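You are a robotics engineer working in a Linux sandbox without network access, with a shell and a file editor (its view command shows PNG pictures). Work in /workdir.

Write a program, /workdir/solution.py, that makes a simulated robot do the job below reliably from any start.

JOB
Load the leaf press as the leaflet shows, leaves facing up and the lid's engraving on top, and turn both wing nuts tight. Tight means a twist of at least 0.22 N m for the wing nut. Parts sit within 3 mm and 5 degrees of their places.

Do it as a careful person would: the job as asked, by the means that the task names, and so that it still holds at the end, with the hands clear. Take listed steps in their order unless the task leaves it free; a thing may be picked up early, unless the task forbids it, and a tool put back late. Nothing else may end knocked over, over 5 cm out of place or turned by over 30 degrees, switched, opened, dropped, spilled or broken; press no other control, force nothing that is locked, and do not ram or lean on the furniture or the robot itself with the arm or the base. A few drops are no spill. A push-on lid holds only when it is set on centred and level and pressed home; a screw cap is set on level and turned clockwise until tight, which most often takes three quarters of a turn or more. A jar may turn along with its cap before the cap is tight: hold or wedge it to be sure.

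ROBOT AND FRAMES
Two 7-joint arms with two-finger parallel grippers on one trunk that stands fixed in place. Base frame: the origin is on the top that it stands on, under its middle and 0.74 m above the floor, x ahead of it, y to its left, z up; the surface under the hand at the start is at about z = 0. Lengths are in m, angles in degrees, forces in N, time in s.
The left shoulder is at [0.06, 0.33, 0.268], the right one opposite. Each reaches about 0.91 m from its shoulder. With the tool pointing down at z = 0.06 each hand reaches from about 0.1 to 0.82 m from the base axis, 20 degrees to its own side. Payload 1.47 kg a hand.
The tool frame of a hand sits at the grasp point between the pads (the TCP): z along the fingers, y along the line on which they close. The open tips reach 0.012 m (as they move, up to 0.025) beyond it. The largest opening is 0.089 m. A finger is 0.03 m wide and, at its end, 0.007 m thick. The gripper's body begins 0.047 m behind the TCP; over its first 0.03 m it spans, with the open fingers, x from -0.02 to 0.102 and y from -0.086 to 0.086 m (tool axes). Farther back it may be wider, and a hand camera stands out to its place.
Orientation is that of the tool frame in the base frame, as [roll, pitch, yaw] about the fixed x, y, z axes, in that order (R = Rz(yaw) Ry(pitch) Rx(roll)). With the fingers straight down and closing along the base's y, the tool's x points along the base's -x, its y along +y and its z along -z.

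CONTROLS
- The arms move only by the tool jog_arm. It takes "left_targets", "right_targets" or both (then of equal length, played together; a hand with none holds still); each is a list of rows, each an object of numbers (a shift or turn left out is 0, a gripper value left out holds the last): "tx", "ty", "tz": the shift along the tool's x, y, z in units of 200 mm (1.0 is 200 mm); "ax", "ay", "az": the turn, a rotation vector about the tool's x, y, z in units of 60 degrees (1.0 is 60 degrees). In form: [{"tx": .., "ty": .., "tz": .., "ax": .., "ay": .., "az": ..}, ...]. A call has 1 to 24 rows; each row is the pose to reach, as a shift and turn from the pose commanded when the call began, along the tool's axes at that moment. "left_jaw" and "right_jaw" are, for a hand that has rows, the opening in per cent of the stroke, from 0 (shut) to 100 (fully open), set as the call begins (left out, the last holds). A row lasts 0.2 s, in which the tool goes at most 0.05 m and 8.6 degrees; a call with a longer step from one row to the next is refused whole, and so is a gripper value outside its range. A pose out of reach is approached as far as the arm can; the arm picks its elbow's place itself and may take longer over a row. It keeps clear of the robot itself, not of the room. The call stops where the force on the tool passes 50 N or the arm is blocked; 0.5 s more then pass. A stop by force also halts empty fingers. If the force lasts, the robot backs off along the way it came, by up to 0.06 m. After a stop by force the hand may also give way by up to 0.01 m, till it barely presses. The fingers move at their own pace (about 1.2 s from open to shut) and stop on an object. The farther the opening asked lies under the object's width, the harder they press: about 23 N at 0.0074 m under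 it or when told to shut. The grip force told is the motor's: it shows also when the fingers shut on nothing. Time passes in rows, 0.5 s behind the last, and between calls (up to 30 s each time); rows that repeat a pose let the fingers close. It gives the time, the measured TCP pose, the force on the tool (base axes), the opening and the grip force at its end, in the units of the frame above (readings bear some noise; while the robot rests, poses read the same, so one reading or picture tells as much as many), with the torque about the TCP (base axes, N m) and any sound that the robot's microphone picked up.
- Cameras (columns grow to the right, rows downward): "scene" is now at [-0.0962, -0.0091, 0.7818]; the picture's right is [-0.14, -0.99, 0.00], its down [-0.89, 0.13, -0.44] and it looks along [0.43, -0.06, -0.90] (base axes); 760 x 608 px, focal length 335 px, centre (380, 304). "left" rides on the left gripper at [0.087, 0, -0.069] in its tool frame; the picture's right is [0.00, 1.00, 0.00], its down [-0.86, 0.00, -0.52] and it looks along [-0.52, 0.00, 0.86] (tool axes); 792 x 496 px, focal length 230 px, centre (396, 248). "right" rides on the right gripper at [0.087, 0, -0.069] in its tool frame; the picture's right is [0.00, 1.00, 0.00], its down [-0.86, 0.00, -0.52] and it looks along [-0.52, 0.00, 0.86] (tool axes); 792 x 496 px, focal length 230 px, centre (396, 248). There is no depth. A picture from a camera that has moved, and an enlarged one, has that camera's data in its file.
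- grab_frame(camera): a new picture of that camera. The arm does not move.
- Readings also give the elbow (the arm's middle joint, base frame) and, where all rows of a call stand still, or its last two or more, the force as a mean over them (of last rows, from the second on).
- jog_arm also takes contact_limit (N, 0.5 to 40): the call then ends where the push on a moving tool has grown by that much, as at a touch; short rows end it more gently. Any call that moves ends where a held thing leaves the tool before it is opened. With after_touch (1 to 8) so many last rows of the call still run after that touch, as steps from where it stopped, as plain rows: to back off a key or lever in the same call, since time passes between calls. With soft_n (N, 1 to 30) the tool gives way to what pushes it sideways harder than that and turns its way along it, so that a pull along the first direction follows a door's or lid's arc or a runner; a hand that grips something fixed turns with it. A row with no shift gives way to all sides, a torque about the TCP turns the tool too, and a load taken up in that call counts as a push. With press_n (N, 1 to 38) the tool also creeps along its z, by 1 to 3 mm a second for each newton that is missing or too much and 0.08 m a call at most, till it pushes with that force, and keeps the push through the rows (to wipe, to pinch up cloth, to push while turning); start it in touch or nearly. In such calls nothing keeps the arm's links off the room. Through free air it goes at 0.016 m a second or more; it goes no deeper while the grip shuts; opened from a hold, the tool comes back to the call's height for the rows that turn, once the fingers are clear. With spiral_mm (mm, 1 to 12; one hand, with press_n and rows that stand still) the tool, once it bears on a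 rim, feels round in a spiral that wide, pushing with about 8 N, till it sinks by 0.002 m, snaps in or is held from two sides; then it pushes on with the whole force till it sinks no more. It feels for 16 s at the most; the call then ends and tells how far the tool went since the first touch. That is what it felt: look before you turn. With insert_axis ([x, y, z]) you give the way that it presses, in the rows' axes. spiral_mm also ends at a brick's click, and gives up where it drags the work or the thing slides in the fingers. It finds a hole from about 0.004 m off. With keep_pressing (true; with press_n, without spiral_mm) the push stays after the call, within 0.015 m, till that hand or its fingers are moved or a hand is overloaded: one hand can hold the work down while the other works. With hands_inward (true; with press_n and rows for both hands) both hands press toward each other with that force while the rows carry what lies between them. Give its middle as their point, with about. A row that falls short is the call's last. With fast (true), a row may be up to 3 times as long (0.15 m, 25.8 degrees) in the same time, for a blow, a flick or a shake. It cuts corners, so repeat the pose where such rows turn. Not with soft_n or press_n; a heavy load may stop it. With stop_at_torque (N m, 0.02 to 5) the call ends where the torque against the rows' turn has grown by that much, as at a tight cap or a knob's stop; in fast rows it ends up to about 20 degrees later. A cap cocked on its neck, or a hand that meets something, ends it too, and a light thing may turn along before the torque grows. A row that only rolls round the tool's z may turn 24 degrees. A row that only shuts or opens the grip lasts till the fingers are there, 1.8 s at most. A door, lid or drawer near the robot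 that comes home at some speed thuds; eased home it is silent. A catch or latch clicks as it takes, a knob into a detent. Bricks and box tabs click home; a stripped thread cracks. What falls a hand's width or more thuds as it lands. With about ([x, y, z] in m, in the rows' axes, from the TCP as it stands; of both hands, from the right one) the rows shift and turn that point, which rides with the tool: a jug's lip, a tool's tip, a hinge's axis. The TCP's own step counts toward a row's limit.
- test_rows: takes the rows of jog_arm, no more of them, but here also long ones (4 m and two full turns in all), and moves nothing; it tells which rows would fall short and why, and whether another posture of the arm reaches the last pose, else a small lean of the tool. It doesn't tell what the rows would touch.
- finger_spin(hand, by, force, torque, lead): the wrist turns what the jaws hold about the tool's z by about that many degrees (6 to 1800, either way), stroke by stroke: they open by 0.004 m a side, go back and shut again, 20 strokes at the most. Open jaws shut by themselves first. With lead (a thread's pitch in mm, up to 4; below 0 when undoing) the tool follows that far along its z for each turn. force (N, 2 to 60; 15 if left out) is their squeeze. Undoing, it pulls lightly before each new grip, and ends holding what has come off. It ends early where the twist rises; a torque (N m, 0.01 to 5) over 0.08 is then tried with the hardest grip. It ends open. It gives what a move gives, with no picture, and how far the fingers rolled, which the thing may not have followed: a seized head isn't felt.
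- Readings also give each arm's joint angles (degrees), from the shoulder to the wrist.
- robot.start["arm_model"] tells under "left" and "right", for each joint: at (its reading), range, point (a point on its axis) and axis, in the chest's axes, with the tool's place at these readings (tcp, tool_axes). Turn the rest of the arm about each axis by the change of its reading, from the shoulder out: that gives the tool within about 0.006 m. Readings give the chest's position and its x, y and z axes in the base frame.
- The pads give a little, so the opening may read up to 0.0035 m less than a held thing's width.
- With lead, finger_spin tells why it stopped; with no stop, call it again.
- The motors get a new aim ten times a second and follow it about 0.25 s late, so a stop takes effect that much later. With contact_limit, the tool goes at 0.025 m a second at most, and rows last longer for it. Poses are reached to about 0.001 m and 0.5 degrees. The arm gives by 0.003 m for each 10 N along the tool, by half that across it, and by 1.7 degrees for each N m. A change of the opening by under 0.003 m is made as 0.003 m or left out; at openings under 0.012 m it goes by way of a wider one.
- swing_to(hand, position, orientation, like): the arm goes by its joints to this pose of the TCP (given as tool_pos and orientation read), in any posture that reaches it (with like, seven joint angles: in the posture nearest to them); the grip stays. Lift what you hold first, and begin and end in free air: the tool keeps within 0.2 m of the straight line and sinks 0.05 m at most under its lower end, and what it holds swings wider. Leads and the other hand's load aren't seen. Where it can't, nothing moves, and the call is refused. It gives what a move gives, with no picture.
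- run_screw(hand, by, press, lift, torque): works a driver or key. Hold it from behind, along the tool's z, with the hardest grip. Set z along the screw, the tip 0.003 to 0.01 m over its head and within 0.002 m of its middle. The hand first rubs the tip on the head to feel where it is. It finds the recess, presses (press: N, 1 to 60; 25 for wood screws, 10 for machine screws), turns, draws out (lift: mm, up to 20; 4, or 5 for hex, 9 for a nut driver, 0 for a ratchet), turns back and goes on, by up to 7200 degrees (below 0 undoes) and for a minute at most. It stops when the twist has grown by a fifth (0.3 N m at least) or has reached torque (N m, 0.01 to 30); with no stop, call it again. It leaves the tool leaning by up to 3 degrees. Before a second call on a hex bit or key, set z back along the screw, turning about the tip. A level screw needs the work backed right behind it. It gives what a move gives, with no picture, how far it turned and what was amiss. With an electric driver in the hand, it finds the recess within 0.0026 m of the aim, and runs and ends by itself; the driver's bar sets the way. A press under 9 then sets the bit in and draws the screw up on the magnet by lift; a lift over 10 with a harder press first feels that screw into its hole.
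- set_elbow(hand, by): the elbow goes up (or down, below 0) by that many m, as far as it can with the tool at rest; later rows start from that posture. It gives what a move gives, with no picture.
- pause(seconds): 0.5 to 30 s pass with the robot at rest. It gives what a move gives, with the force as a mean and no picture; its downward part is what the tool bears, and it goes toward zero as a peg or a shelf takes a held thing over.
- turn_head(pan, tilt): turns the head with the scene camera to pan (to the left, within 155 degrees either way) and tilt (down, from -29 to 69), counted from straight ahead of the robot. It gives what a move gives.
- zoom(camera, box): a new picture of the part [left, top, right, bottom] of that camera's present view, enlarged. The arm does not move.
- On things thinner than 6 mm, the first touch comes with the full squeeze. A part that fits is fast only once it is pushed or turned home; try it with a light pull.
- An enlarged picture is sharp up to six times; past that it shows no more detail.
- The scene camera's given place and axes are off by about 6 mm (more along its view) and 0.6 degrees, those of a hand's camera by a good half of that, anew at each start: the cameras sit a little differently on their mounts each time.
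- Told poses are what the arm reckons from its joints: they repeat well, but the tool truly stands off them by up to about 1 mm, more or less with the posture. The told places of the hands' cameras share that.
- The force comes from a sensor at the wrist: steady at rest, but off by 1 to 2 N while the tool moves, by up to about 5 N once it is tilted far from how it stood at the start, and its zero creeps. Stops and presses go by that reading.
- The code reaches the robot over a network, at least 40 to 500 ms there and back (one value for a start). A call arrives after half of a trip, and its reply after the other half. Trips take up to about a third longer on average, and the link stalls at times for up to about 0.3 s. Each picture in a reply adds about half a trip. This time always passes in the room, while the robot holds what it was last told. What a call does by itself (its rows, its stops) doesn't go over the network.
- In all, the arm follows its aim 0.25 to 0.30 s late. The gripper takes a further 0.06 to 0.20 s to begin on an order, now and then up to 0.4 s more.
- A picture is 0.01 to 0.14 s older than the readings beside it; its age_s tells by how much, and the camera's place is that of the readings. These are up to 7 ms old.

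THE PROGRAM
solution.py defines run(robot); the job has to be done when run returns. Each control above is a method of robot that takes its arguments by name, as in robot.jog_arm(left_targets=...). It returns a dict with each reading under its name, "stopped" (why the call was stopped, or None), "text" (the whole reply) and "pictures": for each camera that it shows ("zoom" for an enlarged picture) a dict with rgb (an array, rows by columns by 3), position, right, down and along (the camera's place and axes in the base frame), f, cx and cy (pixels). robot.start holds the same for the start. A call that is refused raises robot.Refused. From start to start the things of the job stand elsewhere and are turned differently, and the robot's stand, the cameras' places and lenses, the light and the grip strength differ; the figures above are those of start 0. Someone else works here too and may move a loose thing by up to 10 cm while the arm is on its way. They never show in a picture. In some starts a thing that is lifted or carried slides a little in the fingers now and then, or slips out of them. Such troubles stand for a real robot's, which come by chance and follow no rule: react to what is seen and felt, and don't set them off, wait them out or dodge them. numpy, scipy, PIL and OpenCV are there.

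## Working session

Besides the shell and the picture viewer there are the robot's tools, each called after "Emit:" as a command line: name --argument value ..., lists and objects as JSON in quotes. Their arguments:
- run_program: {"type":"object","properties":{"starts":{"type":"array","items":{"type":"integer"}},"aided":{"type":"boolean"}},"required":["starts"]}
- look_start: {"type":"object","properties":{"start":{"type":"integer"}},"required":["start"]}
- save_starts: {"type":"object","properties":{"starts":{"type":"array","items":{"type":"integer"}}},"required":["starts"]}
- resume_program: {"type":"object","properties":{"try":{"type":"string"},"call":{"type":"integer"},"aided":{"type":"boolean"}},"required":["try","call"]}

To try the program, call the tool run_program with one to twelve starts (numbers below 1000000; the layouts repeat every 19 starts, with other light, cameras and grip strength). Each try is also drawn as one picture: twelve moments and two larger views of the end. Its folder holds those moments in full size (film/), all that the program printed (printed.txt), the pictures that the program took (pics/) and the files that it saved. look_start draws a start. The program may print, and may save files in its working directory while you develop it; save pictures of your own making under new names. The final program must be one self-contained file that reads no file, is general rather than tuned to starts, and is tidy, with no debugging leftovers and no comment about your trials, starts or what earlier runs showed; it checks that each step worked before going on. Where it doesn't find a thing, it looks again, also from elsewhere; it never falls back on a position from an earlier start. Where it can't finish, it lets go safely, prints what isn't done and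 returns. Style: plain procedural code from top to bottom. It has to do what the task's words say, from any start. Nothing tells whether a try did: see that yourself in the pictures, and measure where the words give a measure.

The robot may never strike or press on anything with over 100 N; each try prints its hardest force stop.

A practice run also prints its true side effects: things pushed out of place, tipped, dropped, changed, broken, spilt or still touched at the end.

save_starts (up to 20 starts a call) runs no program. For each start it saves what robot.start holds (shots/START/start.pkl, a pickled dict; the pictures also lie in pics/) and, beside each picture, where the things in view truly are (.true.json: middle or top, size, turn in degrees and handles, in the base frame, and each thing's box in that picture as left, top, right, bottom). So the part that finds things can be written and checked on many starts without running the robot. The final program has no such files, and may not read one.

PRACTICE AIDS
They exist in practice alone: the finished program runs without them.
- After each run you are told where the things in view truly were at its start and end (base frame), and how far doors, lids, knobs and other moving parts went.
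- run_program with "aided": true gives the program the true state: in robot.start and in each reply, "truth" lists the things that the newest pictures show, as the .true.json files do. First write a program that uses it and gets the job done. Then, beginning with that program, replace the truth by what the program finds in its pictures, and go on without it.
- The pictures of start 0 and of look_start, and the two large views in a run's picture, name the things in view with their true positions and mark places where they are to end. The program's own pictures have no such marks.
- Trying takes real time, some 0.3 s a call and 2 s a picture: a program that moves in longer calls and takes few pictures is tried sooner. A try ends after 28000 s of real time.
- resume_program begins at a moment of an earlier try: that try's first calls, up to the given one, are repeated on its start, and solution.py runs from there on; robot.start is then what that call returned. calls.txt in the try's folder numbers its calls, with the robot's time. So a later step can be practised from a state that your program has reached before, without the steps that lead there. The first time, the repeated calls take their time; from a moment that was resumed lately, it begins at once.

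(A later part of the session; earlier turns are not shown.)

View /workdir/runs/045_start122/film.png

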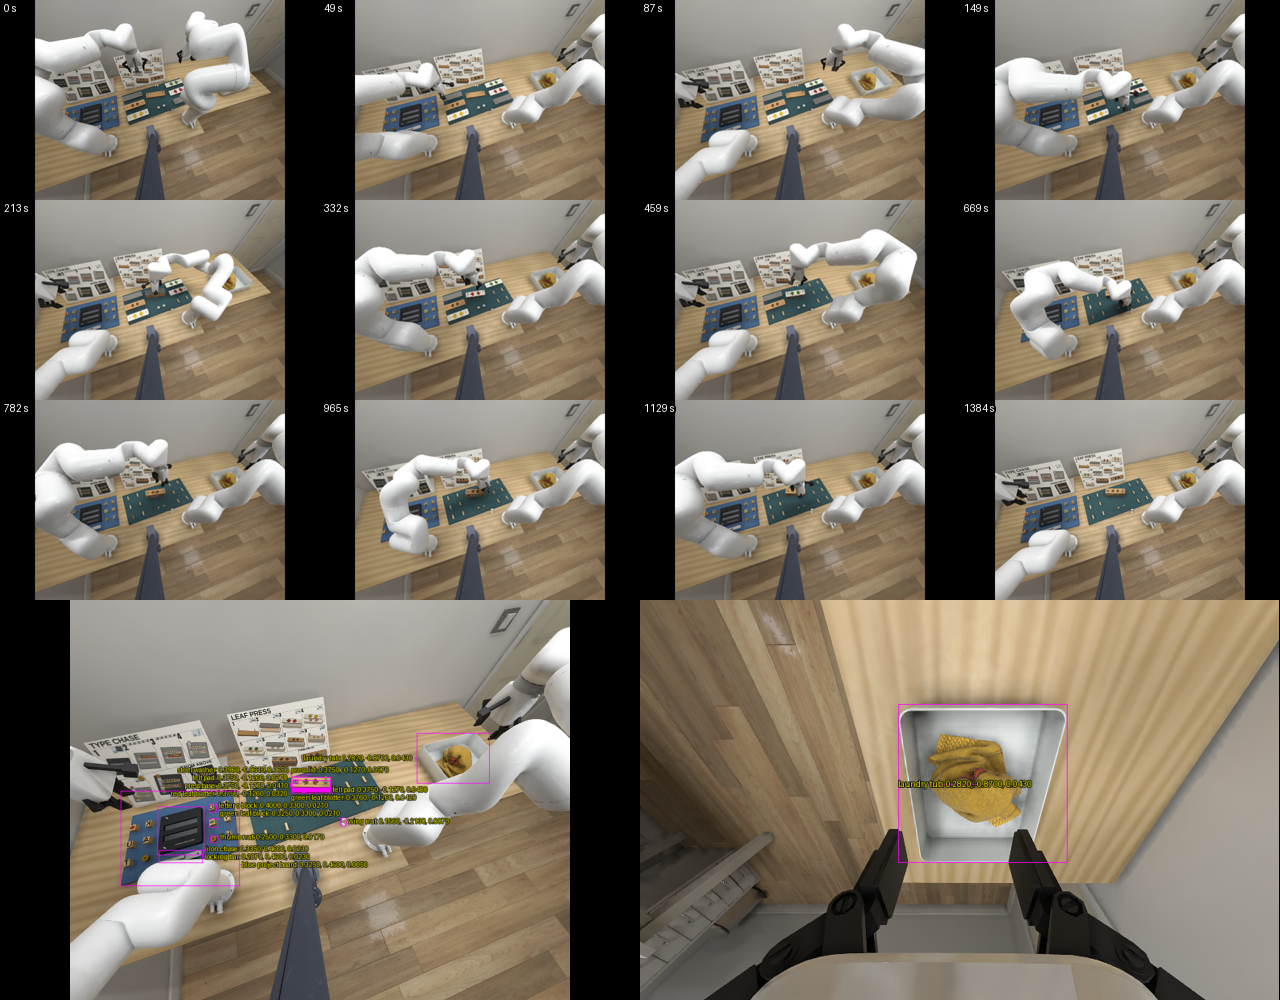

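```bash
cd /workdir/my/parts && cat j_job.py
```

```text
# ---------------------------------------------------------------- the steps of the job

def in_the_way(press):
    """The nuts and plates that lie on or close beside the press at some place."""
    def on_risers(thing):
        return thing["kind"] != "nut" and np.hypot(*(riser_places() - thing["at"])[:, :2].T).min() < 0.02 and \
            abs(thing["axes"][:, 0] @ state["board"]["axes"][:, 0]) < 0.15

    return [thing for thing in state["things"] if thing["kind"] not in ("base", "washer") and not on_risers(thing)
            and gap_to(press, top_points(thing)).min() < (0.022 if thing["kind"] == "nut" else 0.012)]


def place_press():
    """Sees to it that the press stands along the board's free middle, with nothing beside it."""
    for _ in range(10):
        take_stock(state["needed"])
        press, board = find("base")[0], state["board"]
        x, y, _ = to_local(board, press["at"])
        good = -0.03 < x < 0.07 and abs(y) < 0.02 and abs(press["axes"][:, 0] @ board["axes"][:, 0]) < 0.25 and lean_of(press) < 2
        places = [dict(press, cost=-1)] if good else []
        if not (good and state["stack"]):
            places += [dict(press, at=from_local(board, [x, 0, THICK["base"]]), axes=board["axes"] @ turn("z", 90), cost=abs(x - 0.02) * 10)
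                       for x in np.arange(-0.02, 0.061, 0.01)]
        place = min(places, key=lambda place: place["cost"] + 2 * len(in_the_way(place)))
        plates = [thing for thing in in_the_way(press) + in_the_way(place) if thing["kind"] != "nut"]
        if plates:
            if found := plan_plate_pick(plates[0]):
                move_plate(plates[0], free_places(plates[0], place), *found)
        elif in_the_way(place):
            nut = max(in_the_way(place), key=lambda nut: gap_to(press, nut["at"]))
            examine(nut)
            move_nut(nut, top_points(place))
        elif place["cost"] < 0:
            return
        elif found := plan_plate_pick(press):
            move_plate(press, [place], *found)
            examine(press, found[0])
    raise Trouble("the press doesn't stand clear")


def plan_plate_pick(plate):
    """Looks at a plate and returns a hand and a grip for it. One that has fallen badly is instead brought to lie better, and None is returned."""
    examine(plate)
    found = choose_grip(plate, (True,) if plate["kind"] == "base" else (True, False))
    if found and not plate["face_down"]:
        return found
    beside = [press for press in loose("base") if any(thing is plate for thing in in_the_way(press))]
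    if found:
        turn_over(plate, *found)
    elif not (lean_of(plate) > 42 and lay_flat(plate) or beside and slide_press(beside[0], plate)):
        push_plate(plate)
    for press in loose("base"):
        press["seen_by"] = None
    return None


def free_places(plate, press):
    """The places on the risers, and beside the press at some place, at which a plate would lie clear of the other things."""
    points = np.vstack([top_points(thing)[::5] for thing in [*state["things"], press] if thing is not plate])
    spots = [(at, 0, 0.005) for at in riser_places()]
    spots += [(from_local(state["board"], [x, 0, 0]), 4, 0.026) for x in np.arange(-0.05, 0.111, 0.01)]
    places = [(dict(plate, at=at + UP * THICK[plate["kind"]], axes=state["board"]["axes"] @ turn("z", 90), cost=cost), gap) for at, cost, gap in spots]
    return [place for place, gap in places if gap_to(place, points).min() > gap]


def put_plate(hand, places, slope=0):
    """Lays the held plate, or the press, at the handiest of some places. With a slope it is set on its lower long edge and let down."""
    plate, options = state["held"]["thing"], []
    edge = np.array([0, -np.sign(held_thing()["axes"][2, 1]) * WIDTH / 2, -THICK[plate["kind"]]])
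    for place, flip in product(places, (0, 180)):
        axes = place["axes"] @ turn("z", flip)
        sloped = axes @ turn("x", -np.sign(edge[1]) * slope)
        pose = tool_for({"at": place["at"] + (axes - sloped) @ edge * [0.7, 0.7, 1], "axes": sloped})
        if not slope or room(pose, obstacles(pose["at"], plate), state["held"]["opening"], margin=0.004) > 0:
            options.append({"poses": [pose], "place": {"at": place["at"], "axes": axes},
                            "cost": place["cost"] + 10 * np.linalg.norm(pose["at"] - plate["at"])
                            + abs(wrist_angle(hand, pose) - state[hand + "_joint angles"][6]) / 180})
    option = place_in_reach(hand, options)
    pose = option["poses"][0]
    set_down(hand, pose, low_carry(hand, pose) if plate["kind"] == "base" else CARRY_HEIGHT + slope / 1000)
    plate.update(option["place"])


def move_plate(plate, places, hand, grip):
    pick(hand, plate, grip)
    put_plate(hand, places)


def lay_flat(plate):
    """Pinches a plate that stands on a long edge by its faces and lays it down. False if there is no room for that."""
    points, thick, side = obstacles(plate["at"], plate), THICK[plate["kind"]], np.sign(plate["axes"][2, 1])
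    for hand in hands_for(plate["at"]):
        grips = []
        for along, depth, flip in product((0, -0.02, 0.02, -0.04, 0.04), (0.016, 0.01), (0, 180)):
            tips = {"at": from_local(plate, [along, side * (WIDTH / 2 - depth), -thick / 2]), "axes": plate["axes"] @ turn("XZ", (90 * side, flip))}
            pose = backed_off(tips, fingertip(thick))
            if room(pose, points, thick + 0.014, thick) > 0.001:
                grips.append({"poses": [pose], "opening": thick + 0.014, "width": thick, "least": 0.002, "squeeze": 0.0, "on_floor": False,
                              "cost": abs(along) / 0.02 - depth / 0.003 + abs(wrist_angle(hand, pose)) / 150})
        grip = first_in_reach(hand, grips)
        if grip:
            pick(hand, plate, grip)
            put_plate(hand, free_places(plate, loose("base")[0]), 35)
            return True
    return False


def turn_over(plate, giver, grip):
    """Holds a plate that lay face down upright between the arms, where the other hand takes it from its face and lays it down."""
    taker = other_than(giver)
    pick(giver, plate, grip)
    meeting = pointing_down([0.3, 0.0, 0.25], 90 * SIDE[giver], 90)
    carry(giver, pointing_down([0.3, 0.1 * SIDE[giver], 0.25], 90 * SIDE[giver]))
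    carry(giver, meeting)
    back = held_thing()
    face = {"at": from_local(back, [0, 0, -THICK[plate["kind"]]]), "axes": back["axes"] @ turn("x", 180)}
    along = to_local(back, tool(giver)["at"])[0]
    tips = from_local(back, [along - 0.042 * (np.sign(along) or 1), 0, 0.003])
    poses = [backed_off({"at": tips, "axes": back["axes"] @ turn("z", flip)}, fingertip(WIDTH)) for flip in (0, 180)]
    pose = max(poses, key=lambda pose: pose["axes"][2, 0])
    travel(taker, backed_off(pose, 0.12), 0.075)
    descend(taker, pose)
    feel(taker, pose["at"] - tool(taker)["at"], 3)
    if abs(set_jaws(taker, grip["squeeze"]) - WIDTH) > 0.003 or state[taker + "_gripper_force"] < 3:
        set_jaws(taker, 0.075)
        move(taker, [backed_off(pose, 0.12)])
        raise Trouble(f"the {taker} hand didn't get hold of the {plate['kind']}")
    set_jaws(giver, 0.075)
    pose = tool(taker)
    plate["face_down"] = False
    state["held"] = {"hand": taker, "thing": plate, "opening": grip["opening"], "at": to_local(pose, face["at"]), "axes": pose["axes"].T @ face["axes"]}
    places = free_places(plate, loose("base")[0])
    state["held"]["back"] = tool_for(places[0])
    move(giver, [backed_off(tool(giver), 0.12)])
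    park(giver)
    carry(taker, pointing_down(pose["at"], yaw_of(pose)))
    put_plate(taker, places)


def measure_held_plate(hand, holes):
    """Finds how the plate sits in the fingers from its edges, and from its near hole while that is empty. Returns the picture."""
    width, height = 2 * state["lens"][hand][2]
    view = photo(hand, (0.21 * width, 0, 0.79 * width, 0.58 * height))
    shape, plate = outline(LENGTH, WIDTH, holes), held_thing()
    if plate["kind"] == "felt":
        shape[:, 1] *= (state[hand + "_opening"] + 0.0005) / WIDTH  # the squeeze narrows it all along
    shape = shape[to_local(tool(hand), from_local(plate, shape[:, :3]))[:, 0] > 0.025]
    starts = [(plate, (0.0016, 0.0008))] + [(offset(plate, tool(hand)["axes"] @ [x, 0, z]), (0.005, 0.003, 0.0015, 0.0008))
                                            for x in (0, -0.006, 0.006) for z in (0, 0.005)]
    fits = [fit_outline([view], start, shape, reaches, (0.006, 0.006, 0.002, 0.05, 0.05, 0.05)) for start, reaches in starts]
    plate = max(fits, key=lambda fit: 2 * fit["support"] + support(view, fit, shape, 0.0008) - 30 * np.linalg.norm(fit["at"] - plate["at"]))
    if support(view, plate, shape, 0.0008) < 0.35:
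        raise Trouble(f"the {plate['kind']} doesn't sit in the fingers as it should")
    state["held"].update(at=to_local(tool(hand), plate["at"]), axes=tool(hand)["axes"].T @ plate["axes"])
    return view


def sight_bolt(hand, place, tips):
    """Holds a plate short of its place over the bolts, measures it, and tells how far the bolt in front of it is from where it is expected."""
    ahead = -turn("z", yaw_of(tool_for(place)))[:, 0]
    near = max(tips, key=lambda tip: tip @ ahead)
    sight = near - from_local(tool_for(place), state["camera"][hand])
    past_plate = 0.028 + (0.015 + THICK[held_thing()["kind"]]) * max(sight @ ahead / -sight[2] + 0.3, 0)
    past_mirror = 0.011 - sight @ ahead  # from straight above, the tip mirrors the dark gripper
    for farther in (0, 0.015, 0.03):
        carry(hand, offset(tool_for(place), 0.015 * UP - (max(past_plate, past_mirror) + farther) * ahead), 0 if farther else CARRY_HEIGHT)
        seen = find_bolt(measure_held_plate(hand, holes=True), near, 0.003, 0.16)
        if seen is not None:
            return seen - near
    raise Trouble("the press isn't where it was")


def search_pattern(pose):
    """The pose itself, then poses a little beside it."""
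    shifts = sorted(((x, y) for x in range(-3, 4) for y in range(-1, 2)), key=lambda shift: np.hypot(shift[0], 1.2 * shift[1]))
    return [offset(pose, turn("z", yaw_of(pose)) @ [0.001 * x, 0.001 * y, 0]) for x, y in shifts[:17]]


def slip_over_bolts(hand, place):
    """From the place at which the held thing would rest on the bolts' tips, feels its way down past them."""
    for trial in search_pattern(place):
        start = offset(tool_for(trial), 0.003 * UP)
        carry(hand, start, start["at"][2])
        align(hand, start)
        feel(hand, -0.012 * UP, 3)
        if held_thing()["kind"] in THICK:
            measure_held_plate(hand, holes=False)
        thing = held_thing()
        if thing["at"][2] < place["at"][2] - 0.0045 and lean_of(thing) < 3.5:
            return
        move(hand, [offset(tool(hand), UP * (place["at"][2] + 0.004 + 0.0015 * lean_of(thing) - thing["at"][2]))])
    raise Trouble(f"the {state['held']['thing']['kind']} doesn't go over the bolts")


def lower_to(hand, height):
    """Lowers the held thing along the bolts till it lies with its top at a height."""
    drop = held_thing()["at"][2] - height
    if drop > 0.008:
        feel(hand, UP * (0.005 - drop), 8, 0.003)
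    feel(hand, UP * (height - 0.001 - held_thing()["at"][2]), 3)
    if held_thing()["at"][2] > height + 0.008:
        raise Trouble(f"the {state['held']['thing']['kind']} sticks on the bolts")
    release(hand)


def lay_plate(kind):
    """Puts a plate of this kind over the bolts, and returns it."""
    take_stock(state["needed"])
    press = find("base")[0]
    for plate in find(kind):
        if gap_to(press, plate["at"]) == 0:
            examine(plate)
            seated = np.linalg.norm(to_local(stack_top(), plate["at"]) - THICK[kind] * UP) < 0.003
            if seated and abs(plate["axes"][:, 0] @ press["axes"][:, 1]) < 0.03 and not plate["face_down"]:
                return plate  # it has slipped from the fingers right into its place
    for _ in range(8):
        place_press()
        press, plate = find("base")[0], min(find(kind), key=lambda plate: plate["at"][1])
        hand, grip = plan_plate_pick(plate) or (None, None)
        if grip and grip["fair"]:
            break
        if grip:
            move_plate(plate, free_places(plate, press), hand, grip)
    else:
        raise Trouble(f"the {kind} can't be taken by its middle")
    if press["seen_by"] != hand:
        examine(press, hand)
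    use(hand)
    pick(hand, plate, grip)
    press["seen_by"] = None
    tips = bolt_tips(press)
    places = [{"at": tips.mean(0) + THICK[kind] * UP, "axes": press["axes"] @ turn("z", flip)} for flip in (0, 180)]
    place = min(places, key=lambda place: abs(wrap(yaw_of(tool_for(place)) - 90 * SIDE[hand])))
    slip_over_bolts(hand, offset(place, sight_bolt(hand, place, tips)))
    lower_to(hand, stack_top()["at"][2] + THICK[kind])
    return plate


def load_layer(number):
    """Lays a layer, unless that has been done, and sees that it lies flat on the others with both bolts through it."""
    kind = LAYERS[number - 1]
    if state["stack"] < sum(THICK[layer] for layer in LAYERS[:number]) - 0.001:
        forget(lay_plate(kind))
        state["needed"].remove(kind)
        state.update(top=kind, stack=state["stack"] + THICK[kind])
    press = find("base")[0]
    examine(press, min(SIDE, key=lambda hand: tool(hand)["at"][2]))
    if lean_of(press) > 2:
        raise Trouble(f"the {kind} doesn't lie flat")


def hand_for_bolt(end):
    return "left" if from_shoulder("left", bolt_tips(find("base")[0])[end])[0] < 0.69 else "right"


def free_bolt(hand, end):
    """The tip of a bolt, seen from straight above."""
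    press = loose("base")[0]
    for _ in range(2):
        seen = bolt_from_above(hand, bolt_tips(press)[end])
        if seen is not None:
            press["at"] = press["at"] + seen - bolt_tips(press)[end]
            return seen
        examine_press(hand, press)
    raise Trouble("can't make out the bolt")


def pick_washer(washer, hands):
    """Takes a washer by its rim with the first of the hands that can, and tells which that is."""
    for hand in hands:
        examine(washer, hand)
        points, grips = obstacles(washer["at"], washer), []
        for yaw in heading(stack_top()["axes"][:, 0]) + np.arange(0, 360, 15):
            for shift in (0, -0.008, 0.008):
                pose = pointing_down(washer["at"] + UP * (fingertip(WASHER_SIZE) - WASHER_THICK - 0.001) + shift * turn("z", yaw)[:, 0], yaw)
                spare = room(pose, points, 0.034, WASHER_SIZE) - 0.0004
                if spare > -0.002:
                    grips.append({"poses": [backed_off(pose, max(-spare, 0))], "opening": 0.034, "width": WASHER_SIZE, "least": 0.019, "squeeze": 0.0,
                                  "on_floor": spare < 0.001, "cost": abs(wrap(yaw - yaw_of(tool(hand)))) / 100 + 2 * bool(shift)})
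        grip = first_in_reach(hand, grips)
        if grip:
            pick(hand, washer, grip)
            state["held"]["back"] = tool_for({"at": stack_top()["at"] + WASHER_THICK * UP, "axes": held_thing()["axes"]})
            return hand
    raise Trouble("neither hand can get at a washer")


def lay_washer(hand, end):
    washer = max(find("washer"), key=lambda washer: (washer["at"][2] > 0.045, from_shoulder("right", washer["at"])[0]))
    first = pick_washer(washer, (hand, other_than(hand)))
    if first != hand:
        set_down(first, state["held"]["back"])
        pick_washer(washer, (hand,))
    place = {"at": free_bolt(hand, end) + WASHER_THICK * UP, "axes": held_thing()["axes"]}
    carry(hand, offset(tool_for(place), 0.01 * UP))
    slip_over_bolts(hand, place)
    lower_to(hand, stack_top()["at"][2] + WASHER_THICK)
    forget(washer)


def washer_on_bolt(hand, end):
    """Looks whether a washer lies round a bolt. One that lies beside the bolt is noted."""
    seat = np.r_[bolt_tips(loose("base")[0])[end][:2], stack_top()["at"][2] + WASHER_THICK]
    seen = washer_in_view(hand, seat)
    if seen is not None and np.linalg.norm(seen["at"] - seat) > 0.004:
        state["things"].append(dict(seen, kind="washer"))
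        return False
    return seen is not None


def load_washer(end):
    """Lays a washer on a bolt. One that has slipped from the fingers may be there already."""
    hand = hand_for_bolt(end)
    if not (missing("washer") and washer_on_bolt(hand, end)):
        lay_washer(hand, end)
        if not washer_on_bolt(hand, end):
            raise Trouble("the washer doesn't lie round its bolt")
    state["needed"].remove("washer")


def stand_up(nut):
    """Pinches a nut by its wing tips and, with the left hand tilted nearly level, stands it on the lid. False if it can't be pinched so."""
    grip = first_in_reach("left", pinches(nut, obstacles(nut["at"], nut)))
    if grip is None:
        return False
    pick("left", nut, grip)
    spot, options = from_local(stack_top(), [-0.012, 0.005, 0]), []
    distance, bearing = from_shoulder("left", spot)
    before = np.r_[SHOULDER["left"], CARRY_HEIGHT] + min(distance, 0.62) * turn("z", bearing)[:, 0]
    for tilt in (86, 83, 80, 77):
        for yaw in (135, 128, 142, 121, 150):
            pose = pointing_down(spot, yaw, tilt)
            body = to_local(tool("left"), top_points(held_thing())) @ pose["axes"].T
            pose["at"] = spot - np.r_[body[:, :2].mean(0), body[:, 2].min()]
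            options.append({"poses": [pointing_down(before, yaw), pose]})
    option = first_in_reach("left", options)
    if option is None:
        raise Trouble("the left hand can't be tilted over the lid")
    carry("left", option["poses"][0])
    set_down("left", option["poses"][1])
    move("left", option["poses"][:1])
    return True


def over_wings(hand, nut):
    """The pose in which the fingers close on the flats of an upright nut's wings, with room in the wrist to turn it clockwise."""
    poses = [pointing_down(nut["at"] + NUT_GRIP_HEIGHT * UP, heading(nut["axes"][:, 0]) + flip) for flip in (0, 180)]
    return min(poses, key=lambda pose: abs(wrist_angle(hand, pose) - 70 * SIDE[hand]))


def come_round_nut(hand, pose):
    travel(hand, hover_over(pose), NUT_OPENING)
    descend(hand, pose)
    if feel(hand, UP * (pose["at"][2] - tool(hand)["at"][2]), 3):
        raise Trouble("a finger came down on the wing nut")


def close_on_wings(hand):
    if not 0.002 < set_jaws(hand, 0) < 0.005:
        set_jaws(hand, NUT_OPENING)
        raise Trouble("the fingers didn't close on the wings")


def pick_upright(hand, nut):
    """Centres an upright nut under the hand by a pinch on its tips, then takes it by the wings. False if there is no room for that."""
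    flats, points = over_wings(hand, nut), obstacles(nut["at"], nut)
    turning = [dict(flats, axes=turn("z", angle) @ flats["axes"]) for angle in (-90, -60, -30, 0)]
    if min(room(pose, points, NUT_OPENING) for pose in turning) < 0.001 or not first_in_reach(hand, [{"poses": turning[::3]}]):
        return False
    come_round_nut(hand, turning[0])
    span = set_jaws(hand, NUT_SPAN - 0.004)
    gripped = state[hand + "_gripper_force"] > 2
    set_jaws(hand, NUT_OPENING)
    if not gripped or abs(span - NUT_SPAN) > 0.002:
        raise Trouble("the wing nut isn't between the fingers")
    jog(hand, [dict(tool(hand), axes=tool(hand)["axes"] @ turn("z", -15 * min(row, 6))) for row in range(1, 9)])
    close_on_wings(hand)
    pose = tool(hand)
    state["held"] = {"hand": hand, "thing": nut, "back": pose, "opening": NUT_OPENING,
                     "at": np.array([0, 0, pose["at"][2] - nut["at"][2]]), "axes": pose["axes"].T @ level(nut["at"], pose["axes"])["axes"]}
    return True


def twist(hand, angle, count, sink=0.0, **options):
    """Turns the hand clockwise about its own axis, and lowers its aim, in so many rows. A loaded arm stretches, so the aim draws in a little."""
    start = tool(hand)
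    way = -UP - 0.15 * turn("z", from_shoulder(hand, start["at"])[1])[:, 0]
    return jog(hand, [{"at": start["at"] + way * sink * part, "axes": start["axes"] @ turn("z", angle * part)}
                      for part in np.arange(1, count + 1) / count], **options)


def start_nut(hand, end):
    """Sets the held nut on a bolt and turns it a little under a light push, till a light pull shows that the thread holds it."""
    tip = free_bolt(hand, end)
    pose = pointing_down(tip + UP * (NUT_HEIGHT / 2 + state["held"]["at"][2]), from_shoulder(hand, tip)[1] + 270)
    carry(hand, offset(pose, 0.02 * UP))
    for trial in search_pattern(pose):
        start = offset(trial, 0.012 * UP)
        carry(hand, start, 0)
        align(hand, start)
        unloaded = control("pause", seconds=0.6)[hand + "_ft_force"][2]
        if feel(hand, -0.016 * UP, 3):
            twist(hand, 0, 2, 0.002)
            twist(hand, 15, 2)
            twist(hand, 0, 3, -0.006)
            pull = unloaded - control("pause", seconds=0.6)[hand + "_ft_force"][2]
            if pull > 1:
                twist(hand, 0, 3, 0.0035)
                set_jaws(hand, NUT_OPENING)
                forget(state["held"]["thing"])
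                state["held"] = None
                state["needed"].remove("nut")
                state["nuts_on"][end] = 15.0
                move(hand, [over_wings(hand, {"at": nut_middle(loose("base")[0], end), "axes": turn("z", yaw_of(tool(hand)))})])
                close_on_wings(hand)
                return
        move(hand, [offset(tool(hand), UP * (start["at"][2] - tool(hand)["at"][2]))])
    raise Trouble("the wing nut doesn't take the thread")


def tighten(hand, unloaded):
    """Presses on a seated nut, turns it on in small steps and tells whether the twist grew to that of a tight one."""
    twist(hand, 0, 2, 2 * PRESS_DEPTH)
    for _ in range(15):
        twist(hand, 1.2, 2)
        tight = state[hand + "_wrist_torque"][2] - unloaded >= TIGHT
        if tight:
            break
    twist(hand, 0, 2, -2 * PRESS_DEPTH)
    return tight


def run_down(hand, end):
    """Turns the nut between the fingers clockwise, half a turn a grip, till it is tight. Pressing down keeps the press from turning along."""
    grip, unloaded = tool(hand), state[hand + "_wrist_torque"][2]
    while state["nuts_on"][end] < FREE_TURN + 3 * 360:
        parts = 1 if state["nuts_on"][end] < FREE_TURN - 300 else 2
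        stroke = min(180, SIDE[hand] * state[hand + "_joint angles"][6] + 160)
        twist(hand, 0, 2, parts * PRESS_DEPTH)
        seated = any(twist(hand, stroke / parts, 11 * parts, stop_at_torque=SEATED) for _ in range(parts))
        if seated:
            tight = tighten(hand, unloaded)
        else:
            twist(hand, 0, 2, -parts * PRESS_DEPTH)
        turned = (yaw_of(grip) - yaw_of(tool(hand)) + 90) % 360 - 90
        state["nuts_on"][end] += turned
        set_jaws(hand, NUT_OPENING)
        unloaded = state[hand + "_wrist_torque"][2]
        if seated and tight:
            move(hand, [hover_over(tool(hand))])
            if state["nuts_on"][end] < FREE_TURN - 360:
                raise Trouble("the wing nut jams before it is down")
            return
        grip = over_wings(hand, {"at": grip["at"] - UP * (NUT_GRIP_HEIGHT + PITCH * turned / 360), "axes": turn("z", yaw_of(tool(hand)))})
        move(hand, [grip])
        close_on_wings(hand)
    raise Trouble("the wing nut doesn't get tight")


def take_nut_on_bolt(hand, end):
    """Looks whether a nut is on a bolt, and if so closes the fingers on its wings."""
    middle = nut_middle(loose("base")[0], end)
    look_down_on(hand, middle, 0.15)
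    wings = find_wings(close_up(hand, middle, 0.03), middle)
    if (wings is None) == (end in state["nuts_on"]):
        if wings is None:
            del state["nuts_on"][end]
            state["needed"].append("nut")
        else:
            state["nuts_on"][end] = 0.0
            state["needed"].remove("nut")
    if wings is not None:
        come_round_nut(hand, over_wings(hand, {"at": middle, "axes": turn("z", wings)}))
        close_on_wings(hand)
    return wings is not None


def fetch_nut(hand):
    """Gets a loose nut upright into a hand: by way of a free spot if need be, onto its wing tips, then onto its foot."""
    tipped = None
    for _ in range(8):
        nut = min(find("nut"), key=lambda nut: (lean_of(nut) > 30, np.linalg.norm(nut["at"] - stack_top()["at"])))
        in_reach = from_shoulder("left", nut["at"])[0] < 0.69
        looking = hand if lean_of(nut) < 30 else "left" if in_reach else "right"
        examine(nut, looking)
        lean = lean_of(nut)
        if lean < 30 and looking != hand:
            continue
        if lean < 30 and pick_upright(hand, nut):
            return
        if 65 < lean < 105 and in_reach and tipped is not nut and tip_over("left", nut):
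            tipped = nut
        elif not (105 <= lean < 122 and in_reach and stand_up(nut)):
            tipped = None
            move_nut(nut, NO_POINTS)
    raise Trouble("the wing nut doesn't stand up")


def load_nut(end):
    """Screws a nut onto a bolt. After a mishap it may be on the bolt already."""
    examine(find("base")[0], hand_for_bolt(end))
    hand = hand_for_bolt(end)
    if not ((end in state["nuts_on"] or missing("nut")) and take_nut_on_bolt(hand, end)):
        fetch_nut(hand)
        start_nut(hand, end)
    run_down(hand, end)


def persist(step, *arguments):
    """Does a step, and after a mishap does it again."""
    state["mishaps"] = 0
    while True:
        try:
            return step(*arguments)
        except Trouble as trouble:
            state["mishaps"] += 1
            if state["mishaps"] > 7:
                raise
            print(f"Trying again: {trouble}.")
            recover()


def begin(robot):
    state.clear()
    state.update(robot.start, robot=robot, things=[], held=None, top="base", stack=0.0, nuts_on={}, searched=set(), fallen=set(),
                 turning_line=0.32, needed=[*LAYERS, "washer", "washer", "base", "nut", "nut"], random=np.random.default_rng(0),
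                 gain={}, mount={}, camera={}, lens={})
    for hand in SIDE:
        picture, pose = robot.start["pictures"][hand], tool(hand)
        state["gain"][hand], state["mount"][hand] = np.ones(3), np.zeros(6)
        state["camera"][hand] = to_local(pose, picture["position"])
        state["lens"][hand] = (pose["axes"].T @ np.column_stack([picture["right"], picture["down"], picture["along"]]),
                               picture["f"], np.array([picture["cx"], picture["cy"]]))


def run(robot):
    begin(robot)
    steps = [("set up the left camera", prepare, "left"), ("set up the right camera", prepare, "right")]
    steps += [(f"lay layer {number} ({kind})", load_layer, number) for number, kind in enumerate(LAYERS, 1)]
    steps += [(f"lay the {side} washer", load_washer, end) for end, side in enumerate(("right", "left"))]
    steps += [(f"screw on the {side} wing nut", load_nut, end) for end, side in enumerate(("right", "left"))]
    for done, (_, step, argument) in enumerate(steps):
        try:
            persist(step, argument)
        except Trouble as trouble:
            print(f"Stopped: {trouble}. Not done: " + "; ".join(name for name, _, _ in steps[done:]) + ".")
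            break
    else:
        print("The leaf press is loaded and both wing nuts are tight.")
    try:
        recover()
    except Trouble as trouble:
        print(f"Couldn't get a hand clear: {trouble}.")
```

```bash
cd /workdir/my/parts && cat i_handle.py
```

```text
# ---------------------------------------------------------------- picking up and setting down

def first_in_reach(hand, options, tries=30):
    """The cheapest option whose poses, one after the other, the arm can reach from where it is. After mishaps chance has a say."""
    def cost(option):
        return option.get("cost", 0) + crowding(option["poses"][-1]) + state["random"].uniform(0, state["mishaps"])

    options = [option for option in options if crowding(option["poses"][-1]) < 2]
    if options:
        use(hand)
    for option in sorted(options, key=cost)[:tries]:
        goals = []
        for pose in option["poses"]:
            goals += route(hand, pose, start=goals[-1] if goals else None)
        if reachable(hand, goals):
            return option
    return None


def descend(hand, pose):
    """Comes down to just short of a pose, watching for a touch, and lines up there."""
    short = backed_off(pose, 0.006)
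    if jog(hand, path(hand, [backed_off(pose, 0.03), short]), contact_limit=6):
        raise Trouble(f"the {hand} hand met something on its way down")
    align(hand, short, 0.001)
    if np.linalg.norm(tool(hand)["at"] - short["at"]) > 0.01:
        raise OutOfReach(f"the {hand} arm fell short on its way down")


def hover_over(pose):
    above = backed_off(pose, 0.03)
    return offset(above, UP * max(CARRY_HEIGHT - above["at"][2], 0))


def pick(hand, thing, grip):
    """Takes a thing. A grip tells the pose, the opening before, the width expected, the squeeze and whether the floor is close."""
    pose, way = grip["poses"][0], grip["poses"][0]["axes"][:, 2]
    travel(hand, hover_over(pose), grip["opening"])
    top = stack_top() if thing["kind"] == "base" else thing
    if grip.get("fair") and not in_place(photo(hand), top, pose["at"], pose["axes"][:, 0]):
        raise Trouble(f"the {thing['kind']} has moved")
    descend(hand, pose)
    growth = fingertip(max(grip["squeeze"], 0.02)) - fingertip(grip["opening"])
    depth = (pose["at"] - tool(hand)["at"]) @ way
    touched = feel(hand, way * (depth + (growth + 0.002 if grip["on_floor"] else 0)), 3)
    if (pose["at"] - tool(hand)["at"]) @ way > (0.002 if touched else 0.003):
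        raise Trouble(f"the fingers don't get down round the {thing['kind']}")
    if touched:
        jog(hand, [backed_off(tool(hand), growth + 0.0008)] * 4)
    state["held"] = {"hand": hand, "thing": thing, "back": tool(hand), "opening": grip["opening"]}
    set_jaws(hand, grip["squeeze"])
    control("pause", seconds=0.6)
    if not (still_held() and grip["least"] < state[hand + "_opening"] < grip["width"] + 0.003):
        set_jaws(hand, grip["opening"])
        state["held"] = None
        raise Trouble(f"the fingers missed the {thing['kind']}")
    pose = tool(hand)
    state["held"].update(at=to_local(pose, thing["at"]) * [1, 0, 1], axes=pose["axes"].T @ thing["axes"])


def still_held():
    hand = state["held"]["hand"]
    if state[hand + "_gripper_force"] < 1.5:
        control("pause", seconds=0.6)  # soft felt may throw the fingers back for a moment
    return state[hand + "_gripper_force"] > 1 and state[hand + "_opening"] > 0.0015


def check_hold():
    if not still_held():
        raise Trouble(f"the {state['held']['thing']['kind']} slipped out")


def held_thing():
    """The held thing as it stands now."""
    held, pose = state["held"], tool(state["held"]["hand"])
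    return dict(held["thing"], at=from_local(pose, held["at"]), axes=pose["axes"] @ held["axes"])


def tool_for(place):
    """The tool's pose that brings the held thing to a place."""
    axes = place["axes"] @ state["held"]["axes"].T
    return {"at": place["at"] - axes @ state["held"]["at"], "axes": axes}


def carry(hand, pose, height=CARRY_HEIGHT):
    travel(hand, pose, height=height)
    check_hold()


def release(hand):
    held = state["held"]
    held["thing"].update(held_thing())
    set_jaws(hand, held["opening"])
    state["held"] = None
    move(hand, [backed_off(tool(hand), 0.03) if lean_of(tool(hand)) > 115 else offset(tool(hand), 0.05 * UP)])


def set_down(hand, pose, height=CARRY_HEIGHT):
    """Carries the held thing over a place, lowers it till it touches and lets go."""
    above = offset(pose, UP * max(height - pose["at"][2], 0.008))
    carry(hand, above, above["at"][2])
    touched = jog(hand, path(hand, [offset(pose, 0.008 * UP)]), contact_limit=6) or feel(hand, -0.014 * UP, 3) or feel(hand, -0.06 * UP, 3)
    check_hold()
    if not touched:
        raise OutOfReach(f"the {hand} hand doesn't get down with the {state['held']['thing']['kind']}")
    jog(hand, [offset(tool(hand), 0.0005 * UP)] * 2)
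    release(hand)


def place_in_reach(hand, options):
    """The cheapest of these places for the held thing. An arm that is cramped where it has taken the thing first comes up."""
    option = first_in_reach(hand, options)
    if option is None:
        lift(hand, hover_over(tool(hand)))
        option = first_in_reach(hand, options, 100)
    if option is None:
        raise Trouble(f"no place for the {state['held']['thing']['kind']} is in reach")
    return option


def low_carry(hand, pose):
    """The least height at which the hand and what it holds pass over everything on the way to a pose."""
    start, thing = tool(hand), held_thing()
    load = to_local(start, top_points(thing))
    bottom = thing["at"][2] - (THICK["base"] if thing["kind"] == "base" else NUT_SPAN / 2)
    points = np.r_[obstacles(start["at"], state["held"]["thing"]), obstacles(pose["at"], state["held"]["thing"])]
    points = points[(points[:, 2] < 0.1) & (to_local(state["leaflet"], points)[:, 0] < 0)]
    height = max(start["at"][2], pose["at"][2]) + 0.008
    for step in path(hand, route(hand, pose, height), 0.01, 5):
        local = to_local(step, points)[:, :2]
        under = np.all((local > load[:, :2].min(0) - 0.008) & (local < load[:, :2].max(0) + 0.008), 1)
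        height = max(height, start["at"][2] + np.max(points[under, 2], initial=0) - bottom + 0.008,
                     step["at"][2] - room(step, points, state["held"]["opening"], margin=0.008) + 0.005)
    return height


def put_back(hand, thing):
    """Sets the held thing down where it came from, or at a free place if the arm doesn't get back there."""
    try:
        set_down(hand, state["held"]["back"])
    except OutOfReach:
        if thing["kind"] == "nut":
            put_nut(hand, NO_POINTS)
        elif thing["kind"] in LAYERS:
            put_plate(hand, free_places(thing, loose("base")[0]))
        else:
            raise


def recover():
    """Puts back what is still in the fingers after a mishap, and takes both hands aside."""
    held = state["held"]
    if held:
        try:
            if still_held():
                put_back(held["hand"], held["thing"])
        except Trouble:
            if still_held():
                raise
    if state["held"]:
        forget(held["thing"])
        state["fallen"].update({held["thing"]["kind"]} & set(LAYERS))
        state["held"] = None
    for hand in SIDE:
        if tool(hand)["at"][2] < CARRY_HEIGHT - 0.005:
            set_jaws(hand, max(state[hand + "_opening"], 0.03))
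            with suppress(Trouble):
                lift(hand, hover_over(tool(hand)))
    for hand in SIDE:
        try:
            park(hand)
        except Trouble as trouble:
            print(f"The {hand} hand stays where it is: {trouble}.")


def plate_grips(hand, plate, points):
    """Grips across a plate's width that leave room for the gripper. A fair one is near the middle and has the near end in view."""
    kind = plate["kind"]
    depth = THICK[kind] + {"base": -0.003, "felt": 0.0}.get(kind, 0.002)
    for (along, tilt), flip, way, opening in product([*product((0, 0.02, 0.04, 0.06), (0, 12, 24, 34)), (0.072, 0), (0.082, 0)],
                                                     (0, 180), (1, -1), (0.068, 0.061)):
        tips = from_local(plate, [way * along, 0, 0.008 * np.sin(np.radians(tilt)) - depth])
        pose = backed_off({"at": tips, "axes": plate["axes"] @ turn("z", flip) @ turn("y", 180 + tilt)}, fingertip(WIDTH))
        spare = room(pose, points, opening, WIDTH) - 0.0008
        pose = backed_off(pose, max(-spare, 0))
        end = max(to_local(pose, from_local(plate, [(-0.1, 0, -0.012), (0.1, 0, -0.012)])) - state["camera"][hand], key=lambda end: end[0])
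        if depth + spare > 0.0035 and (along or way > 0):
            yield {"poses": [pose], "opening": opening, "width": WIDTH, "least": 0.044, "squeeze": 0.049 if kind == "felt" else 0.051,
                   "on_floor": spare < 0.001, "fair": along < 0.05 and (kind == "base" or end[0] < 0.17 * end[2]),
                   "cost": along / 0.02 + tilt / 10 + abs(wrist_angle(hand, pose)) / 150 - min(spare, 0) / 0.002 + 4 * (opening < 0.065)}


def choose_grip(plate, kinds):
    """A hand and a grip in its reach, of the first of these kinds (fair or not) that there is; or None."""
    points = obstacles(plate["at"], plate)
    for fair, hand in product(kinds, hands_for(plate["at"])):
        grip = first_in_reach(hand, [grip for grip in plate_grips(hand, plate, points) if grip["fair"] == fair], 40)
        if grip:
            return hand, grip
    return None


def slide_press(press, plate):
    """Takes the press where it is free and slides it away from a plate that lies against its side. False if there is no such grip."""
    side = to_local(press, plate["at"])[1]
    found = abs(side) > 0.03 and choose_grip(press, (True, False))
    if found:
        hand, grip = found
        pick(hand, press, grip)
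        move(hand, [offset(tool(hand), 0.002 * UP)])
        feel(hand, -0.04 * np.sign(side) * press["axes"][:, 1], 12, 0.003)
        feel(hand, -0.006 * UP, 3)
        release(hand)
    return bool(found)


def comes_free(hand, plate, points):
    """Whether a plate, let down level at its place, would lie evenly and with room for a fair grip."""
    flat = level(plate["at"], plate["axes"])
    x, y, _ = to_local(flat, points).T
    under = (np.abs(x) < LENGTH / 2) & (np.abs(y) < WIDTH / 2 - 0.005)
    flat["at"][2] = points[under, 2].max() + THICK[plate["kind"]]
    bearing = y[under & (points[:, 2] > points[under, 2].max() - 0.002)]
    return bearing.min() < -0.008 and bearing.max() > 0.008 and any(grip["fair"] for grip in plate_grips(hand, dict(plate, **flat), points))


def pushes(hand, plate):
    """Ways to push a plate with the shut fingers till it comes free. Failing that, a push along its length makes an end stick out."""
    points, half, thick = obstacles(plate["at"], plate), np.array([LENGTH, WIDTH, 0]) / 2, THICK[plate["kind"]]
    raised = to_local(plate, points[points[:, 2] > floor_height(points) + 0.002])
    for (way, side), sign in product((np.eye(3)[:2], np.eye(3)[1::-1]), (1, -1)):
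        direction, ahead = sign * level(plate["at"], plate["axes"])["axes"] @ way, sign * raised @ way - half @ way
        blocking = (ahead > 0) & (np.abs(raised @ side) < half @ side - 0.007) & (raised[:, 2] > 0.002 - thick)
        lengths = np.arange(0.012, np.min(ahead[blocking], initial=0.1), 0.006)
        good = next((length for length in lengths if comes_free(hand, offset(plate, length * direction), points)), None)
        if not (good or way[0] and len(lengths)):
            continue
        length, inward = good or lengths[:5][-1], direction @ (state["board"]["at"] - plate["at"]) > 0
        for aside, flip in product((0, -0.01, 0.01, -0.02, 0.02), (90, -90)):
            top, bottom = from_local(plate, [aside * side - sign * half * way - depth * UP for depth in (0, thick)])
            tips = min(top, bottom, key=lambda corner: corner @ direction) - 0.016 * direction
            start = pointing_down(np.r_[tips[:2], fingertip(0)], heading(direction) + flip)
            stroke = direction * (length + 0.009)
            rise = 0.001 - min(room(offset(start, part * stroke), points, 0.0) for part in np.linspace(0, 1, 7))
            if rise < top[2] - 0.0025:
                yield {"poses": [offset(start, rise * UP), offset(start, rise * UP + stroke)], "shift": length * direction,
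                       "cost": (abs(aside) + rise) / 0.01 + (length / 0.02 if good else 12 + 3 * inward - length / 0.01)
                       + abs(wrist_angle(hand, start)) / 150}


def push_plate(plate):
    """Pushes a plate that can't be gripped to a better place."""
    for hand in hands_for(plate["at"]):
        option = first_in_reach(hand, list(pushes(hand, plate)))
        if option:
            break
    else:
        raise Trouble(f"neither hand can get at the {plate['kind']}")
    start, end = option["poses"]
    travel(hand, hover_over(start), 0.0)
    descend(hand, start)
    feel(hand, start["at"] - tool(hand)["at"], 3)
    feel(hand, end["at"] - start["at"], 8, 0.003)
    plate["at"] = plate["at"] + option["shift"]
    move(hand, [offset(tool(hand), 0.003 * (UP - option["shift"] / np.linalg.norm(option["shift"])))])
    lift(hand, hover_over(tool(hand)))


def nut_grip(nut, points, yaw, tilt, roll, shift):
    """The deepest grip on a nut with the tool turned so, or None. In a grip that isn't sure the nut may turn or slide as the pads close."""
    pose = pointing_down(nut["at"], yaw, tilt, roll)
    x, y, z = to_local(pose, top_points(nut)).T
    width = np.ptp(y)
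    opening = width + 0.011
    pose["at"] = from_local(pose, [shift, (y.max() + y.min()) / 2, z.max() + 0.001 - fingertip(width)])
    spare = room(pose, points, opening, width - 0.002, 0.0015) - 0.0004
    pose = backed_off(pose, max(-spare, 0))
    local = to_local(pose, top_points(nut))
    near = local[(np.abs(local[:, 0]) < 0.016) & (local[:, 2] < fingertip(width) + 0.002)]
    local = local[(np.abs(local[:, 0]) < 0.0135) & (local[:, 2] < fingertip(width) - 0.0018)]
    if len(local) < 30:
        return None
    on_slope = np.ptp(local[:, 1]) < max(0.9 * width, np.ptp(near[:, 1]) - 0.0008)
    sides = local[local[:, 1] > local[:, 1].max() - 0.0007], local[local[:, 1] < local[:, 1].min() + 0.0007]
    bite = min(fingertip(width) - side[:, 2].min() for side in sides)
    shifts = cv2.convexHull(np.float32((sides[0][:, None] - sides[1])[..., ::2].reshape(-1, 2) / np.ptp(local[:, 1])))
    slant = np.degrees(np.arctan(max(-cv2.pointPolygonTest(shifts, (0, 0), True), 0)))  # of the line between the pads' touches
    askew = np.degrees(np.arccos(min(np.abs(pose["axes"][:, 1] @ nut["axes"]).max(), 1)))
    rolls = 1.5 * (lean_of(nut) < 105) * abs(pose["axes"][:, 1] @ nut["axes"][:, 0])
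    return {"poses": [pose], "opening": opening, "width": width + 0.002, "least": 0.0025, "squeeze": 0.0, "on_floor": spare < 0.002,
            "sure": slant < 20 and not on_slope,
            "cost": slant / 5 + askew / 20 + rolls + 6 * (1 - len(local) / len(NUT)) * on_slope - min(bite, 0.005) / 0.0012 + (abs(tilt) + abs(roll)) / 25}


def pinches(nut, points):
    """Grips of the left hand on the wing tips of a nut that lies on them, with the camera on the wings' side."""
    yaw = heading(nut["axes"][:, 0]) + 90
    yaw += 180 * (turn("z", yaw)[:, 0] @ nut["axes"][:, 2] > 0)
    grips = [nut_grip(nut, points, yaw, 0, roll, shift) for shift in (0.0095, 0.007) for roll in (0, -12, 12)]
    return [dict(grip, least=0.031) for grip in grips if grip and grip["sure"] and grip["width"] > 0.033]


def tip_over(hand, nut):
    """With the fingertips astride its hub, tips a nut that would roll onto its wings. False if there is no room for that."""
    yaw, floor = heading(nut["axes"][:, 2]), top_points(nut)[:, 2].min()
    outward, points = turn("z", yaw)[:, 0], obstacles(nut["at"], nut)
    start = np.r_[nut["at"][:2], floor + 0.012 + fingertip(0.02)] + 0.0165 * outward
    stroke = 0.009 * (0.9 * outward - UP)
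    poses = [pointing_down(start, yaw + flip) for flip in (180, 0)]
    option = first_in_reach(hand, [{"poses": [pose]} for pose in poses
                                   if min(room(pose, points, 0.02, 0.02), room(offset(pose, stroke), points, 0.02, 0.02)) > 0])
    if option is None:
        return False
    travel(hand, hover_over(option["poses"][0]), 0.02)
    descend(hand, option["poses"][0])
    feel(hand, start - tool(hand)["at"], 3, 0.003)
    feel(hand, stroke, 3)
    move(hand, [offset(tool(hand), 0.03 * UP)])
    lift(hand, hover_over(option["poses"][0]))
    return True


def move_nut(nut, keep_clear):
    """Takes a nut in any way that there is room for, and lays it on the board away from the points to keep clear."""
    points, span, grips = obstacles(nut["at"], nut), heading(nut["axes"][:, 0]), []
    for change, tilt, roll in product(range(0, 360, 15), (0, -12, 15, -24, 30, -34, 45), (0, -13, 13, -26, 26)):
        found = [nut_grip(nut, points, span + change, tilt, roll, shift) for shift in (0, -0.005, 0.005, -0.009, 0.009, 0.012 * np.sign(tilt))]
        for grip in sorted(filter(None, found), key=lambda grip: (not grip["sure"], grip["cost"]))[:1]:
            tight = room(grip["poses"][0], points, grip["opening"], grip["opening"] - 0.006, 0.004) < -0.004
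            grips.append(dict(grip, cost=grip["cost"] + 1.5 * tight))
    for sure, hand in product((True, False), hands_for(nut["at"])):
        grip = first_in_reach(hand, [dict(grip, cost=grip["cost"] + abs(wrist_angle(hand, grip["poses"][0])) / 300)
                                     for grip in grips if grip["sure"] == sure], 80)
        if grip:
            break
    else:
        forget(nut)
        raise Trouble("neither hand can get at a wing nut")
    pick(hand, nut, grip)
    put_nut(hand, keep_clear)


def put_nut(hand, keep_clear):
    """Lays the held nut on a free spot of the board, turned so that it is easy to stand up from there."""
    nut = state["held"]["thing"]
    points = np.r_[obstacles(state["board"]["at"], nut), keep_clear]
    spots = from_local(state["board"], grid(np.zeros(3), (0.12, 0.2), 0.01).reshape(-1, 3))
    clear = KDTree(points[points[:, 2] > 0.012, :2]).query(spots[:, :2])[0]
    rise, options = nut["at"][2] - top_points(nut)[:, 2].min(), []
    too_far = np.maximum(np.hypot(*(spots[:, :2] - SHOULDER["left"]).T) - 0.62, 0)
    for spot in spots[np.argsort(0.05 * np.linalg.norm(spots - state["board"]["at"], axis=1) + too_far - np.minimum(clear, 0.06))[:60:4]]:
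        points = np.r_[obstacles(spot, nut), keep_clear]
        for wings in range(0, 360, 30):
            place = dict(nut, at=spot + rise * UP, axes=turn("z", wings - heading(nut["axes"][:, 2])) @ nut["axes"])
            pose = tool_for(place)
            if room(offset(pose, 0.009 * UP), points, state["held"]["opening"], margin=0.006) > 0:
                later = room(pointing_down(spot + 0.03 * UP, wings + 180), points, 0.046, margin=0.01) > 0
                options.append({"poses": [pose], "cost": len(options) / 60 + abs(wrap(wings + 60)) / 180 + 2 * (not later)})
    pose = place_in_reach(hand, options)["poses"][0]
    set_down(hand, pose, low_carry(hand, pose))
```

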